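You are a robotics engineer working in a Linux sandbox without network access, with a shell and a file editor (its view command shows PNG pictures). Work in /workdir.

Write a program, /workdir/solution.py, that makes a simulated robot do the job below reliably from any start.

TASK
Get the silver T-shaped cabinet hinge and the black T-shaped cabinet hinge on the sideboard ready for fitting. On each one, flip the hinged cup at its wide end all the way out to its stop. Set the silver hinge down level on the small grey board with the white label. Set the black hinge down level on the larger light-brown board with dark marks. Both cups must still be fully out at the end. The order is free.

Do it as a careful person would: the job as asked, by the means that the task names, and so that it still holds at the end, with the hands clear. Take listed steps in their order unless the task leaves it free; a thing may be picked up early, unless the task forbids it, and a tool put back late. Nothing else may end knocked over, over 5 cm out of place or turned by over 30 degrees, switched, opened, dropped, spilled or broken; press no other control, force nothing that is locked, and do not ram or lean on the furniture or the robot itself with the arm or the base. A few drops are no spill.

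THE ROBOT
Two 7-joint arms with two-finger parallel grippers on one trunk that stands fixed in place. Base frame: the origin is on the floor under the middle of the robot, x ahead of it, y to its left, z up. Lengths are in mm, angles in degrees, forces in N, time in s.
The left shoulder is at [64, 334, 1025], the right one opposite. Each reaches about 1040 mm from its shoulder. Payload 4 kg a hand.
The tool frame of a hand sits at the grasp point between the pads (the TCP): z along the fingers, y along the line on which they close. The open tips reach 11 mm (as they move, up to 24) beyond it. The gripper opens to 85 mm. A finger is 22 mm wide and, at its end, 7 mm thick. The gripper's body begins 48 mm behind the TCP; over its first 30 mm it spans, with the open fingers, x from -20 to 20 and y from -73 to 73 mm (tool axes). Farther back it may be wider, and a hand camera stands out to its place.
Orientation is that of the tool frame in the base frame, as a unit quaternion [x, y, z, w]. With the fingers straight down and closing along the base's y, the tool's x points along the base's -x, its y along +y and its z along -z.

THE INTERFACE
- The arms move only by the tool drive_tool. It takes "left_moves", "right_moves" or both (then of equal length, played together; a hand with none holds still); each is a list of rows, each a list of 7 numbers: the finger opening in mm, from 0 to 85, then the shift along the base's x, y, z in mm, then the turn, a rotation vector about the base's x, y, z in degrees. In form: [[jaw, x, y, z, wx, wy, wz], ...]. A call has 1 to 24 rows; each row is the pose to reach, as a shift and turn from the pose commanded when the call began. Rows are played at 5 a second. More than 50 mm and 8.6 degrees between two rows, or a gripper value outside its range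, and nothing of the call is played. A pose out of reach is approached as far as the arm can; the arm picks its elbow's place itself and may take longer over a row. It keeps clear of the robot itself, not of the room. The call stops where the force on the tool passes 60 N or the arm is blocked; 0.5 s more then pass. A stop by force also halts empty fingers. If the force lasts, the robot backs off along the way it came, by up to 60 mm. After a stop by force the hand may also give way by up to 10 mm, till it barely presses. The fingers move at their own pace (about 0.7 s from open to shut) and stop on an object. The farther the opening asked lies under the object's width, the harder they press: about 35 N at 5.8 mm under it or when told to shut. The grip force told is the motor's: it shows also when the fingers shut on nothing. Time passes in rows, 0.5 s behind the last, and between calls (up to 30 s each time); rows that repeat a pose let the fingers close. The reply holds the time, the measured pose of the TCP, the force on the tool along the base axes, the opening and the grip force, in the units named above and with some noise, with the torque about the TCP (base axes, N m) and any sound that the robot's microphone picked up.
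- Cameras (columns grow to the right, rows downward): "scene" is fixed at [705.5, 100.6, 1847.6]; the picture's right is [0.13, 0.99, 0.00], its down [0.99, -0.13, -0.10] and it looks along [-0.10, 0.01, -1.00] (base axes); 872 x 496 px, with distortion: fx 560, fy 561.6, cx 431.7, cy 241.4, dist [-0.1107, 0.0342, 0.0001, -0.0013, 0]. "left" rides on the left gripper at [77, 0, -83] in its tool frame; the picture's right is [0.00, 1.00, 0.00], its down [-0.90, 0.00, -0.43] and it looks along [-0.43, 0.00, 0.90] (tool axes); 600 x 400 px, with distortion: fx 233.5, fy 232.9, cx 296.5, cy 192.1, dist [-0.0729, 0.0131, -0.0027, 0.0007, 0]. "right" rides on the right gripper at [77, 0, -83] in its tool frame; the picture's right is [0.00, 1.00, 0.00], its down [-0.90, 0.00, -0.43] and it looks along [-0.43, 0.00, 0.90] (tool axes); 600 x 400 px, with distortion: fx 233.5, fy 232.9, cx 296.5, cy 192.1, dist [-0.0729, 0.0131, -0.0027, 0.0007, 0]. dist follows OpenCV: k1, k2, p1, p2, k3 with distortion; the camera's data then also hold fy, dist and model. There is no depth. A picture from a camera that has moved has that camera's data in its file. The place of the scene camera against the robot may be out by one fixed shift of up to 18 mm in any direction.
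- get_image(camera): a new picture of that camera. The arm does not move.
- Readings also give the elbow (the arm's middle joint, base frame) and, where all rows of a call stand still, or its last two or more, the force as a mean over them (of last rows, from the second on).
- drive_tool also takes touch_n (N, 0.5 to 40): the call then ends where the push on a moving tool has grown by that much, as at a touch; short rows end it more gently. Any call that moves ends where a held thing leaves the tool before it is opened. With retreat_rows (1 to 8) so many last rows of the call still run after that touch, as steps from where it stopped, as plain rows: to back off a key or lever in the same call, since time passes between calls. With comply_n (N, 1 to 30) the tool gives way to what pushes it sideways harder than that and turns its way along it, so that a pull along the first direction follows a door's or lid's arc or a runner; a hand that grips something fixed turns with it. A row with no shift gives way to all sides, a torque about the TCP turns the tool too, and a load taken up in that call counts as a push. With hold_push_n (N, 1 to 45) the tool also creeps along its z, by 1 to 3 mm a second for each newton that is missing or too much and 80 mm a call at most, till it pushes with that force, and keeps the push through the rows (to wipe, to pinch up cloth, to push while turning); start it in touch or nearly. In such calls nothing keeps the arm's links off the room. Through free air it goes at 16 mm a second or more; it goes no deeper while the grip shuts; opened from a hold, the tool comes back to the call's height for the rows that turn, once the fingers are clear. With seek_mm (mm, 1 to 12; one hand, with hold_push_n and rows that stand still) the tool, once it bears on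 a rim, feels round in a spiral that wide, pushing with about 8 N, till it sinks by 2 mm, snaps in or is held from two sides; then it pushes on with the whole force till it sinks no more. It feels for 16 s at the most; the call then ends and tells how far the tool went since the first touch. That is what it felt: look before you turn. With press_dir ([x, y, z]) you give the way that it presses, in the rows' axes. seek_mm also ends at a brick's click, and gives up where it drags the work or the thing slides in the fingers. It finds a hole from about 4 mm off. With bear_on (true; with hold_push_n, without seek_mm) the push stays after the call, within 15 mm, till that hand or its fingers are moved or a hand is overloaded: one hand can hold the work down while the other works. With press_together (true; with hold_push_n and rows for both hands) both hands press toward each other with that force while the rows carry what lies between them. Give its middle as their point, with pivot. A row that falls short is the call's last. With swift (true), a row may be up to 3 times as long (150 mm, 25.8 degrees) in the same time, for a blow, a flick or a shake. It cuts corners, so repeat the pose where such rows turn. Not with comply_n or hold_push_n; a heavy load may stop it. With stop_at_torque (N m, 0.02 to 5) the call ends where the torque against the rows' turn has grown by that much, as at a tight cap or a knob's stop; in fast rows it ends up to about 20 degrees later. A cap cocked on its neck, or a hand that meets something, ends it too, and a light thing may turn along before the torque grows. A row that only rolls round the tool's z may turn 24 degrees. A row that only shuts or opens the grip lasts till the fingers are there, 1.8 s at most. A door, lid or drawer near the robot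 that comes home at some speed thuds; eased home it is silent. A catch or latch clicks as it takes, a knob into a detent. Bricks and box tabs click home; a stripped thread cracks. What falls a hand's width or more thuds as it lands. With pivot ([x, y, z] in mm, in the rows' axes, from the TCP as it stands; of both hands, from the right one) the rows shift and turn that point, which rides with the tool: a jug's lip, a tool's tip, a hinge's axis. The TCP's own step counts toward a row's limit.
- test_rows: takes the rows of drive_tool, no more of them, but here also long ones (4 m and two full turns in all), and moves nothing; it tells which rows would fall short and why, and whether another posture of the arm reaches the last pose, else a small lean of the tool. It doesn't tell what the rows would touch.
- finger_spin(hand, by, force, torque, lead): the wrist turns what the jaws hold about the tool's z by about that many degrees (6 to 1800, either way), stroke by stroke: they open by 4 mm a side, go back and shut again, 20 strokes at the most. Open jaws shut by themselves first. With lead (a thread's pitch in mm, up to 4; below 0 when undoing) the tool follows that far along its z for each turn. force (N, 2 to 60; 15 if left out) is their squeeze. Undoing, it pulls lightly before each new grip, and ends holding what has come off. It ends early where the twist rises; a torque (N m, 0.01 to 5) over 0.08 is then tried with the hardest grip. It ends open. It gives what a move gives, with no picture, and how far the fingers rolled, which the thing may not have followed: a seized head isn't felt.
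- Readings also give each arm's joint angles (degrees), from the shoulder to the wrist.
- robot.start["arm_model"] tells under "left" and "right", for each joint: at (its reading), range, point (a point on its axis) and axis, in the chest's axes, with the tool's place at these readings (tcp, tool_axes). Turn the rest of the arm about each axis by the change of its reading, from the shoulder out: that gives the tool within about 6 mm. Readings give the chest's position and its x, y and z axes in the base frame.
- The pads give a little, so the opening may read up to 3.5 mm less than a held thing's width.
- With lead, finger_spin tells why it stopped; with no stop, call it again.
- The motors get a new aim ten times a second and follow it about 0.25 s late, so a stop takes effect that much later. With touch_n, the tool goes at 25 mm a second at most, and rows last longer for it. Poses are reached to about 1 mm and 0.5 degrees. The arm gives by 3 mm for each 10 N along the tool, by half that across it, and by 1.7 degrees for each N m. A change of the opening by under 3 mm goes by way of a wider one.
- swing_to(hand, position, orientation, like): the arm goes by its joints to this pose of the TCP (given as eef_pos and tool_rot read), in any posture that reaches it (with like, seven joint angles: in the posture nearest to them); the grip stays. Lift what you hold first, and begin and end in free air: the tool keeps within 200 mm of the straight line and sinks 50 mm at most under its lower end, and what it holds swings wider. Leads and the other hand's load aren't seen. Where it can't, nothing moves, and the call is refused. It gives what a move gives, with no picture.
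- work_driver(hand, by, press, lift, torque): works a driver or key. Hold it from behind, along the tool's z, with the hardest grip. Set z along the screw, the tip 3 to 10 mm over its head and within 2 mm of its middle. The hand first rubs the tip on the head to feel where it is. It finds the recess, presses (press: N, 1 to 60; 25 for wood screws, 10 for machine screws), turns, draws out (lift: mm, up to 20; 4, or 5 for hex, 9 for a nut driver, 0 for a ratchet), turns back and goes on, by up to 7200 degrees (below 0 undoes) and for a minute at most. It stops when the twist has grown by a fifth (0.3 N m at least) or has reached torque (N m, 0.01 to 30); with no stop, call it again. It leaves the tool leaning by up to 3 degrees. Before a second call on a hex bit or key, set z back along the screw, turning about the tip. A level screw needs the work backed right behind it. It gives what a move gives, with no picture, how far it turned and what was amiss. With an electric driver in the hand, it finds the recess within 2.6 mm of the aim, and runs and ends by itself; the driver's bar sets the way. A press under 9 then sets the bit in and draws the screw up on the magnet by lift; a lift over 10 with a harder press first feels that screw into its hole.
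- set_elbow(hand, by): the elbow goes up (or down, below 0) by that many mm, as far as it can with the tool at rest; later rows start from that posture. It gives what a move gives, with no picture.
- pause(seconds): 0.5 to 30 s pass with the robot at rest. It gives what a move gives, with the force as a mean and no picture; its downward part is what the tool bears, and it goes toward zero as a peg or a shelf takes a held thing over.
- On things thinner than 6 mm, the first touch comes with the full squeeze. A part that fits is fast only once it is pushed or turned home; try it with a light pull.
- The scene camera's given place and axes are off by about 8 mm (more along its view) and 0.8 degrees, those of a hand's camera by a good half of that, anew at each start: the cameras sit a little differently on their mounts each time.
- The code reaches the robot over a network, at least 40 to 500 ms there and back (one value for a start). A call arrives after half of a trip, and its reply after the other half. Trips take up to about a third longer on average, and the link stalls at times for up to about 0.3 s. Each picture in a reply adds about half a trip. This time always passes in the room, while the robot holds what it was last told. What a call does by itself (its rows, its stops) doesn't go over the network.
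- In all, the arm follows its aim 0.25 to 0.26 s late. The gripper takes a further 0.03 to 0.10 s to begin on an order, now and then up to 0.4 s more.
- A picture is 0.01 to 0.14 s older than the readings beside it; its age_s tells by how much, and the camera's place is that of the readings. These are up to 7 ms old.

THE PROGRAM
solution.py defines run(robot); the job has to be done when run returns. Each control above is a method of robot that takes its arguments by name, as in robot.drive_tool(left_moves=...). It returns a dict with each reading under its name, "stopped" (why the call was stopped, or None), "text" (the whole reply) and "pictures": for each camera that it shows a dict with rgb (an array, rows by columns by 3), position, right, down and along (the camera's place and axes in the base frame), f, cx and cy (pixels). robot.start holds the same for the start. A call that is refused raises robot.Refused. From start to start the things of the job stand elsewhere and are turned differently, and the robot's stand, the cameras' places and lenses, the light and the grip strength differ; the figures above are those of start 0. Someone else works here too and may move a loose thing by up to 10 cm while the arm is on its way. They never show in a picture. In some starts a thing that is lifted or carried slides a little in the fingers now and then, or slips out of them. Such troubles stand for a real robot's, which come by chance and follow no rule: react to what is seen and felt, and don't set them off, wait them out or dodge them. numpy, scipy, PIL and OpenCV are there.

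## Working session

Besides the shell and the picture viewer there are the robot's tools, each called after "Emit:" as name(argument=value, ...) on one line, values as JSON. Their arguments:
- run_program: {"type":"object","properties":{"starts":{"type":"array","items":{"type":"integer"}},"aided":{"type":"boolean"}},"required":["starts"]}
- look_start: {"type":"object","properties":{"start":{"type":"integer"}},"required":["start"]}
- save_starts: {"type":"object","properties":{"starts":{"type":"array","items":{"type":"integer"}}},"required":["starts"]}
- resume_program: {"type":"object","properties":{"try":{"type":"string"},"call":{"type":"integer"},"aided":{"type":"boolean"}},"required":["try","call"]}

Start 0 reads:
t: 0.0
left_eef_pos: [319.8, 198.0, 1224.5]
left_tool_rot: [0.0, 1.0, 0.0, 0.0]
left_contact_force: [0.3, 0.1, -0.4]
left_moment: [0.01, 0.0, 0.0]
left_finger_gap: 85.4
left_grasp_force: 0.0
left_joint angles: [46.8, -2.1, 19.1, 75.6, 0.7, 106.3, 152.5]
left_elbow: [54.5, 342.0, 1442.5]
right_eef_pos: [371.0, -62.6, 1158.8]
right_tool_rot: [0.0, 1.0, 0.0, 0.0]
right_contact_force: [-0.3, -0.2, -0.3]
right_moment: [0.02, 0.01, -0.02]
right_finger_gap: 85.1
right_grasp_force: 0.1
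right_joint angles: [40.4, 13.4, -0.1, 70.4, 0.0, 96.2, 139.5]
right_elbow: [137.6, -269.7, 1433.4]
chest position: [0.1, -0.1, 1024.8]
chest axes: [[1.0, -0.0002, 0.0], [0.0002, 1.0, 0.0], [0.0, 0.0, 1.0]]
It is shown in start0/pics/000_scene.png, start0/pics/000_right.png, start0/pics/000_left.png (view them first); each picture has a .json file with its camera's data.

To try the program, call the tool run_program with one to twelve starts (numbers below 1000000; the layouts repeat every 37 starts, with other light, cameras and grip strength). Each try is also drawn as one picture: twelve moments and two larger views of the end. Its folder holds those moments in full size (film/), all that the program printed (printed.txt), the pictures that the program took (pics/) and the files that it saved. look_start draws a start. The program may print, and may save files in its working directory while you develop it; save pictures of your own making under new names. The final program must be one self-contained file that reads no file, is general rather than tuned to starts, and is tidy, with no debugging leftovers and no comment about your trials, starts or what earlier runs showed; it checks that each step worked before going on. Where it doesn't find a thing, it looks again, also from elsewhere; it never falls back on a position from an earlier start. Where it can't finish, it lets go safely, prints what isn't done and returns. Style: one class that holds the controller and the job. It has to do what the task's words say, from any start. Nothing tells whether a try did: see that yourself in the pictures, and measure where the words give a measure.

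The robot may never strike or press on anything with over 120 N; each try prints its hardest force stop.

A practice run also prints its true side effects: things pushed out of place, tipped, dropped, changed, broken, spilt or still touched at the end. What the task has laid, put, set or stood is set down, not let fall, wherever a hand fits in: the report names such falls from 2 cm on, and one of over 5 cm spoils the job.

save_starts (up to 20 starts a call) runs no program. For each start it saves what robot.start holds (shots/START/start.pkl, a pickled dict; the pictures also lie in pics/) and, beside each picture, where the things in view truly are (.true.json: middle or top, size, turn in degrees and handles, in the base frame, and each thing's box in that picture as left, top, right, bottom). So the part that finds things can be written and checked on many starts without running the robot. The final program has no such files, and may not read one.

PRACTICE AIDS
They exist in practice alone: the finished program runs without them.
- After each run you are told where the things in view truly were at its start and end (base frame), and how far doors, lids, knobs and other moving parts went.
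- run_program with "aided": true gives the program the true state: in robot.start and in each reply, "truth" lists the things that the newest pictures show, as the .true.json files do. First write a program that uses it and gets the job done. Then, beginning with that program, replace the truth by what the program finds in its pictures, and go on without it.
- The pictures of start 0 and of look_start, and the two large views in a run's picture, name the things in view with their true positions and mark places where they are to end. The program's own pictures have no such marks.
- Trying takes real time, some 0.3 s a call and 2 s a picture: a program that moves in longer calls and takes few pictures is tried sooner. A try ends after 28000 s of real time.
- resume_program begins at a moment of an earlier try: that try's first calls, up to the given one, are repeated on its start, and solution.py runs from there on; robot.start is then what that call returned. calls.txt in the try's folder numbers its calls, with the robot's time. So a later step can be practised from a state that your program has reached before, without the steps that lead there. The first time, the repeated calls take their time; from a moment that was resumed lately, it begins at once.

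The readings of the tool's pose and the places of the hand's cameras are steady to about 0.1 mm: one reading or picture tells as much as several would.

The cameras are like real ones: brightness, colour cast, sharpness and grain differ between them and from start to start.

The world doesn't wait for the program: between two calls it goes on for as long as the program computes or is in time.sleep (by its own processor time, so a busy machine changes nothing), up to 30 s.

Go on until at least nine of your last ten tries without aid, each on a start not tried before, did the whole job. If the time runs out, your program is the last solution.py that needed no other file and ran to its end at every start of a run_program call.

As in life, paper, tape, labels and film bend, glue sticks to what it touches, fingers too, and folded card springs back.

```bash
cd /workdir; ls -laR . | head -50; cat start0/pics/*.json; nproc; free -g; python3 -c "import cv2, numpy, scipy, sys; print(cv2.__version__, numpy.__version__, scipy.__version__, sys.version)"
```

```text
.:
total 16
drwxr-xr-x  4 agent agent 4096 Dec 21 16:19 .
drwxr-xr-x 22 root  root  4096 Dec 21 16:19 ..
drwxr-xr-x  2 agent agent 4096 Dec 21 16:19 pics
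drwxr-xr-x  3 agent agent 4096 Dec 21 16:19 start0

./pics:
total 8
drwxr-xr-x 2 agent agent 4096 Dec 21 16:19 .
drwxr-xr-x 4 agent agent 4096 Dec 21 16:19 ..

./start0:
total 12
drwxr-xr-x 3 agent agent 4096 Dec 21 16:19 .
drwxr-xr-x 4 agent agent 4096 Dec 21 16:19 ..
drwxr-xr-x 2 agent agent 4096 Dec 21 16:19 pics

./start0/pics:
total 1172
drwxr-xr-x 2 agent agent   4096 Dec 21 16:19 .
drwxr-xr-x 3 agent agent   4096 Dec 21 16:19 ..
-rw-r--r-- 1 agent agent    270 Jan  1  1970 000_left.json
-rw-r--r-- 1 agent agent 305845 Jan  1  1970 000_left.png
-rw-r--r-- 1 agent agent    274 Jan  1  1970 000_right.json
-rw-r--r-- 1 agent agent 327154 Jan  1  1970 000_right.png
-rw-r--r-- 1 agent agent    273 Jan  1  1970 000_scene.json
-rw-r--r-- 1 agent agent 541701 Jan  1  1970 000_scene.png
{"position": [244.1, 197.1, 1308.2], "right": [0.0006, 1.0, -0.0014], "down": [0.9029, 0.0, 0.4299], "along": [0.4299, -0.0015, -0.9029], "f": 233.5, "cx": 296.5, "cy": 192.1, "fy": 232.9, "dist": [-0.0729, 0.0131, -0.0027, 0.0007, 0], "model": "radial", "age_s": 0.036}{"position": [294.8, -61.9, 1241.5], "right": [0.0009, 1.0, -0.0011], "down": [0.9029, -0.0002, 0.4299], "along": [0.4299, -0.0014, -0.9029], "f": 233.5, "cx": 296.5, "cy": 192.1, "fy": 232.9, "dist": [-0.0729, 0.0131, -0.0027, 0.0007, 0], "model": "radial", "age_s": 0.053}{"position": [705.5, 100.6, 1847.6], "right": [0.1268, 0.9919, 0.0], "down": [0.987, -0.1261, -0.0993], "along": [-0.0985, 0.0126, -0.9951], "f": 560.0, "cx": 431.7, "cy": 241.4, "fy": 561.6, "dist": [-0.1107, 0.0342, 0.0001, -0.0013, 0], "model": "radial", "age_s": 0.046}2
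               total        used        free      shared  buff/cache   available
Mem:               3           0           3           0           0           3
Swap:              0           0           0
4.12.0 2.3.5 1.16.1 3.13.15 (main, Aug  5 2026, 12:25:43) [GCC 15.3.0]
```

View /workdir/start0/pics/000_scene.png

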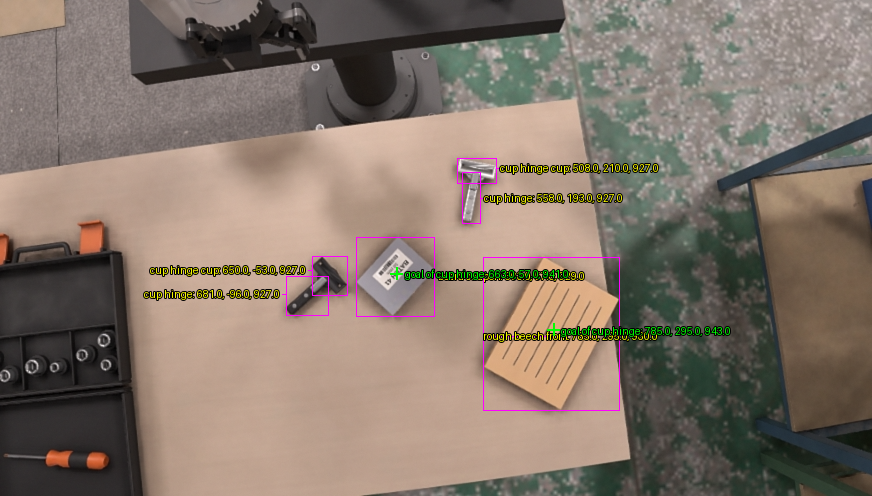

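View /workdir/start0/pics/000_right.png

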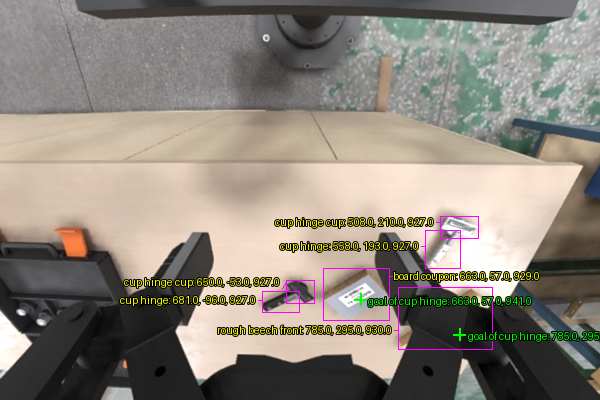

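View /workdir/start0/pics/000_left.png

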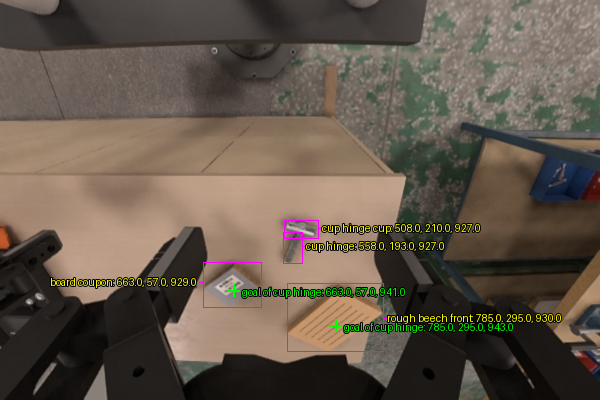

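Emit:
save_starts(starts=[0,1,2,3,4,5,6,7,8,9,10,11,12,13,14,15,16,17,18,19])

```text
shots/0: start.pkl, pics/000_scene.true.json, pics/000_right.true.json, pics/000_left.true.json
shots/1: start.pkl, pics/000_scene.true.json, pics/000_right.true.json, pics/000_left.true.json
shots/2: start.pkl, pics/000_scene.true.json, pics/000_right.true.json, pics/000_left.true.json
shots/3: start.pkl, pics/000_scene.true.json, pics/000_right.true.json, pics/000_left.true.json
shots/4: start.pkl, pics/000_scene.true.json, pics/000_right.true.json, pics/000_left.true.json
shots/5: start.pkl, pics/000_scene.true.json, pics/000_right.true.json, pics/000_left.true.json
shots/6: start.pkl, pics/000_scene.true.json, pics/000_right.true.json, pics/000_left.true.json
shots/7: start.pkl, pics/000_scene.true.json, pics/000_right.true.json, pics/000_left.true.json
shots/8: start.pkl, pics/000_scene.true.json, pics/000_right.true.json, pics/000_left.true.json
shots/9: start.pkl, pics/000_scene.true.json, pics/000_right.true.json, pics/000_left.true.json
shots/10: start.pkl, pics/000_scene.true.json, pics/000_right.true.json, pics/000_left.true.json
shots/11: start.pkl, pics/000_scene.true.json, pics/000_right.true.json, pics/000_left.true.json
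shots/12: start.pkl, pics/000_scene.true.json, pics/000_right.true.json, pics/000_left.true.json
shots/13: start.pkl, pics/000_scene.true.json, pics/000_right.true.json, pics/000_left.true.json
shots/14: start.pkl, pics/000_scene.true.json, pics/000_right.true.json, pics/000_left.true.json
shots/15: start.pkl, pics/000_scene.true.json, pics/000_right.true.json, pics/000_left.true.json
shots/16: start.pkl, pics/000_scene.true.json, pics/000_right.true.json, pics/000_left.true.json
shots/17: start.pkl, pics/000_scene.true.json, pics/000_right.true.json, pics/000_left.true.json
shots/18: start.pkl, pics/000_scene.true.json, pics/000_right.true.json, pics/000_left.true.json
shots/19: start.pkl, pics/000_scene.true.json, pics/000_right.true.json, pics/000_left.true.json
```

```bash
cd /workdir; ls shots/0 shots/0/pics; cat shots/0/pics/000_scene.true.json; echo; python3 -c "
import pickle
s=pickle.load(open('shots/0/start.pkl','rb'))
for k,v in s.items():
    if k=='pictures':
        for c,p in v.items(): print(c,{a:(b if a!='rgb' else b.shape) for a,b in p.items()})
    else: print(k,v)
"
```

```text
shots/0:
pics
start.pkl

shots/0/pics:
000_left.json
000_left.png
000_left.true.json
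000_right.json
000_right.png
000_right.true.json
000_scene.json
000_scene.png
000_scene.true.json
{"time_s": 0.0, "things": [{"name": "cup hinge cup", "centre": [508.0, 210.0, 927.0], "moves": "turns", "axis": [0.32, 0.95, 0.0], "pivot": [516.0, 207.0, 934.0], "now": -0.0, "shut_open": [0.0, 100.0], "box": [457, 158, 496, 183]}, {"name": "cup hinge", "centre": [558.0, 193.0, 927.0], "size": [66.0, 17.0, 15.0], "yaw": -19.0, "tilt": 0, "foot_top_z": [920.0, 935.0], "box": [462, 172, 480, 223]}, {"name": "board coupon", "centre": [663.0, 57.0, 929.0], "size": [100.0, 80.0, 18.0], "yaw": -49.0, "tilt": 0, "foot_top_z": [920.0, 938.0], "box": [356, 237, 434, 316]}, {"name": "cup hinge cup", "centre": [650.0, -53.0, 927.0], "moves": "turns", "axis": [0.82, 0.57, 0.0], "pivot": [655.0, -60.0, 934.0], "now": -0.0, "shut_open": [0.0, 100.0], "box": [312, 256, 347, 295]}, {"name": "cup hinge", "centre": [681.0, -96.0, 927.0], "size": [66.0, 17.0, 15.0], "yaw": -55.0, "tilt": 0, "foot_top_z": [920.0, 935.0], "box": [286, 276, 328, 315]}, {"name": "rough beech front", "centre": [785.0, 295.0, 930.0], "size": [200.0, 140.0, 20.0], "yaw": -37.0, "tilt": 0, "foot_top_z": [920.0, 940.0], "box": [483, 257, 619, 410]}]}
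stopped None
text t: 0.0
left_eef_pos: [319.8, 198.0, 1224.5]
left_tool_rot: [0.0, 1.0, 0.0, 0.0]
left_contact_force: [0.3, 0.1, -0.4]
left_moment: [0.01, 0.0, 0.0]
left_finger_gap: 85.4
left_grasp_force: 0.0
left_joint angles: [46.8, -2.1, 19.1, 75.6, 0.7, 106.3, 152.5]
left_elbow: [54.5, 342.0, 1442.5]
right_eef_pos: [371.0, -62.6, 1158.8]
right_tool_rot: [0.0, 1.0, 0.0, 0.0]
right_contact_force: [-0.3, -0.2, -0.3]
right_moment: [0.02, 0.01, -0.02]
right_finger_gap: 85.1
right_grasp_force: 0.1
right_joint angles: [40.4, 13.4, -0.1, 70.4, 0.0, 96.2, 139.5]
right_elbow: [137.6, -269.7, 1433.4]
chest position: [0.1, -0.1, 1024.8]
chest axes: [[1.0, -0.0002, 0.0], [0.0002, 1.0, 0.0], [0.0, 0.0, 1.0]]
t 0.0
left_eef_pos [319.8, 198.0, 1224.5]
left_tool_rot [0.0, 1.0, 0.0, 0.0]
left_contact_force [0.3, 0.1, -0.4]
left_moment [0.01, 0.0, 0.0]
left_finger_gap 85.4
left_grasp_force 0.0
left_joint angles [46.8, -2.1, 19.1, 75.6, 0.7, 106.3, 152.5]
left_elbow [54.5, 342.0, 1442.5]
right_eef_pos [371.0, -62.6, 1158.8]
right_tool_rot [0.0, 1.0, 0.0, 0.0]
right_contact_force [-0.3, -0.2, -0.3]
right_moment [0.02, 0.01, -0.02]
right_finger_gap 85.1
right_grasp_force 0.1
right_joint angles [40.4, 13.4, -0.1, 70.4, 0.0, 96.2, 139.5]
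right_elbow [137.6, -269.7, 1433.4]
chest position [0.1, -0.1, 1024.8]
chest axes [[1.0, -0.0002, 0.0], [0.0002, 1.0, 0.0], [0.0, 0.0, 1.0]]
scene {'position': array([ 705.5,  100.6, 1847.6]), 'right': array([0.1268, 0.9919, 0.    ]), 'down': array([ 0.987 , -0.1261, -0.0993]), 'along': array([-0.0985,  0.0126, -0.9951]), 'f': 560.0, 'cx': 431.7, 'cy': 241.4, 'fy': 561.6, 'dist': array([-1.107e-01,  3.420e-02,  1.000e-04, -1.300e-03,  0.000e+00]), 'model': 'radial', 'age_s': 0.046, 'rgb': (496, 872, 3)}
right {'position': array([ 294.8,  -61.9, 1241.5]), 'right': array([ 9.0e-04,  1.0e+00, -1.1e-03]), 'down': array([ 9.029e-01, -2.000e-04,  4.299e-01]), 'along': array([ 0.4299, -0.0014, -0.9029]), 'f': 233.5, 'cx': 296.5, 'cy': 192.1, 'fy': 232.9, 'dist': array([-0.0729,  0.0131, -0.0027,  0.0007,  0.    ]), 'model': 'radial', 'age_s': 0.053, 'rgb': (400, 600, 3)}
left {'position': array([ 244.1,  197.1, 1308.2]), 'right': array([ 6.0e-04,  1.0e+00, -1.4e-03]), 'down': array([0.9029, 0.    , 0.4299]), 'along': array([ 0.4299, -0.0015, -0.9029]), 'f': 233.5, 'cx': 296.5, 'cy': 192.1, 'fy': 232.9, 'dist': array([-0.0729,  0.0131, -0.0027,  0.0007,  0.    ]), 'model': 'radial', 'age_s': 0.036, 'rgb': (400, 600, 3)}
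arm_model {'left': {'at': [46.76, -2.05, 19.09, 75.59, 0.7, 106.35, 152.53], 'range': [[-175.0, 175.0], [-126.0, 126.0], [-175.0, 175.0], [2.0, 145.0], [-175.0, 175.0], [-117.0, 117.0], [-175.0, 175.0]], 'point': [[60.0, 330.0, -128.4], [63.9, 333.7, 0.0], [63.4, 343.5, 210.2], [55.3, 343.4, 420.6], [229.8, 245.4, 479.3], [319.9, 198.4, 509.1], [319.8, 198.2, 341.7]], 'axis': [[0.0, 0.0, -1.0], [0.7284, 0.6851, 0.0], [-0.0245, 0.0261, 0.9994], [0.4645, 0.8855, -0.0117], [0.8513, -0.4428, 0.2814], [0.4615, 0.8872, 0.0], [0.0, -0.0001, -1.0]], 'slides': [False, False, False, False, False, False, False], 'tcp': [319.8, 198.2, 199.6], 'tool_axes': [[-1.0, 0.0001, 0.0], [0.0001, 1.0, -0.0001], [0.0, -0.0001, -1.0]]}, 'right': {'at': [40.4, 13.4, -0.13, 70.39, 0.03, 96.2, 139.46], 'range': [[-175.0, 175.0], [-126.0, 126.0], [-175.0, 175.0], [2.0, 145.0], [-175.0, 175.0], [-117.0, 117.0], [-175.0, 175.0]], 'point': [[60.0, -330.0, -128.4], [63.5, -334.1, 0.0], [104.8, -307.3, 204.6], [137.7, -270.9, 409.3], [291.1, -131.4, 431.8], [371.0, -62.8, 443.3], [370.9, -62.7, 275.8]], 'axis': [[0.0, 0.0, 1.0], [-0.6482, 0.7615, 0.0], [-0.1765, -0.1502, -0.9728], [-0.6499, 0.7601, 0.0005], [-0.7556, -0.646, -0.1081], [-0.6498, 0.7601, 0.0], [0.0, -0.0001, 1.0]], 'slides': [False, False, False, False, False, False, False], 'tcp': [370.9, -62.7, 133.8], 'tool_axes': [[-1.0, 0.0003, 0.0], [0.0002, 1.0, 0.0001], [0.0, 0.0001, -1.0]]}}
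```

```bash
cd /workdir; mkdir -p tmp; python3 -c "
import cv2, numpy as np
for b in range(0,20,10):
    ims=[cv2.resize(cv2.imread(f'shots/{i}/pics/000_scene.png'),None,fx=0.75,fy=0.75,interpolation=cv2.INTER_AREA) for i in range(b,b+10)]
    for i,im in enumerate(ims): cv2.putText(im,str(b+i),(5,25),0,0.9,(0,255,255),2)
    ims+= [np.zeros_like(ims[0])]*2
    cv2.imwrite(f'tmp/m{b}.png',np.vstack([np.hstack(ims[j:j+3]) for j in range(0,12,3)]))
"
```

```text
(no output)
```

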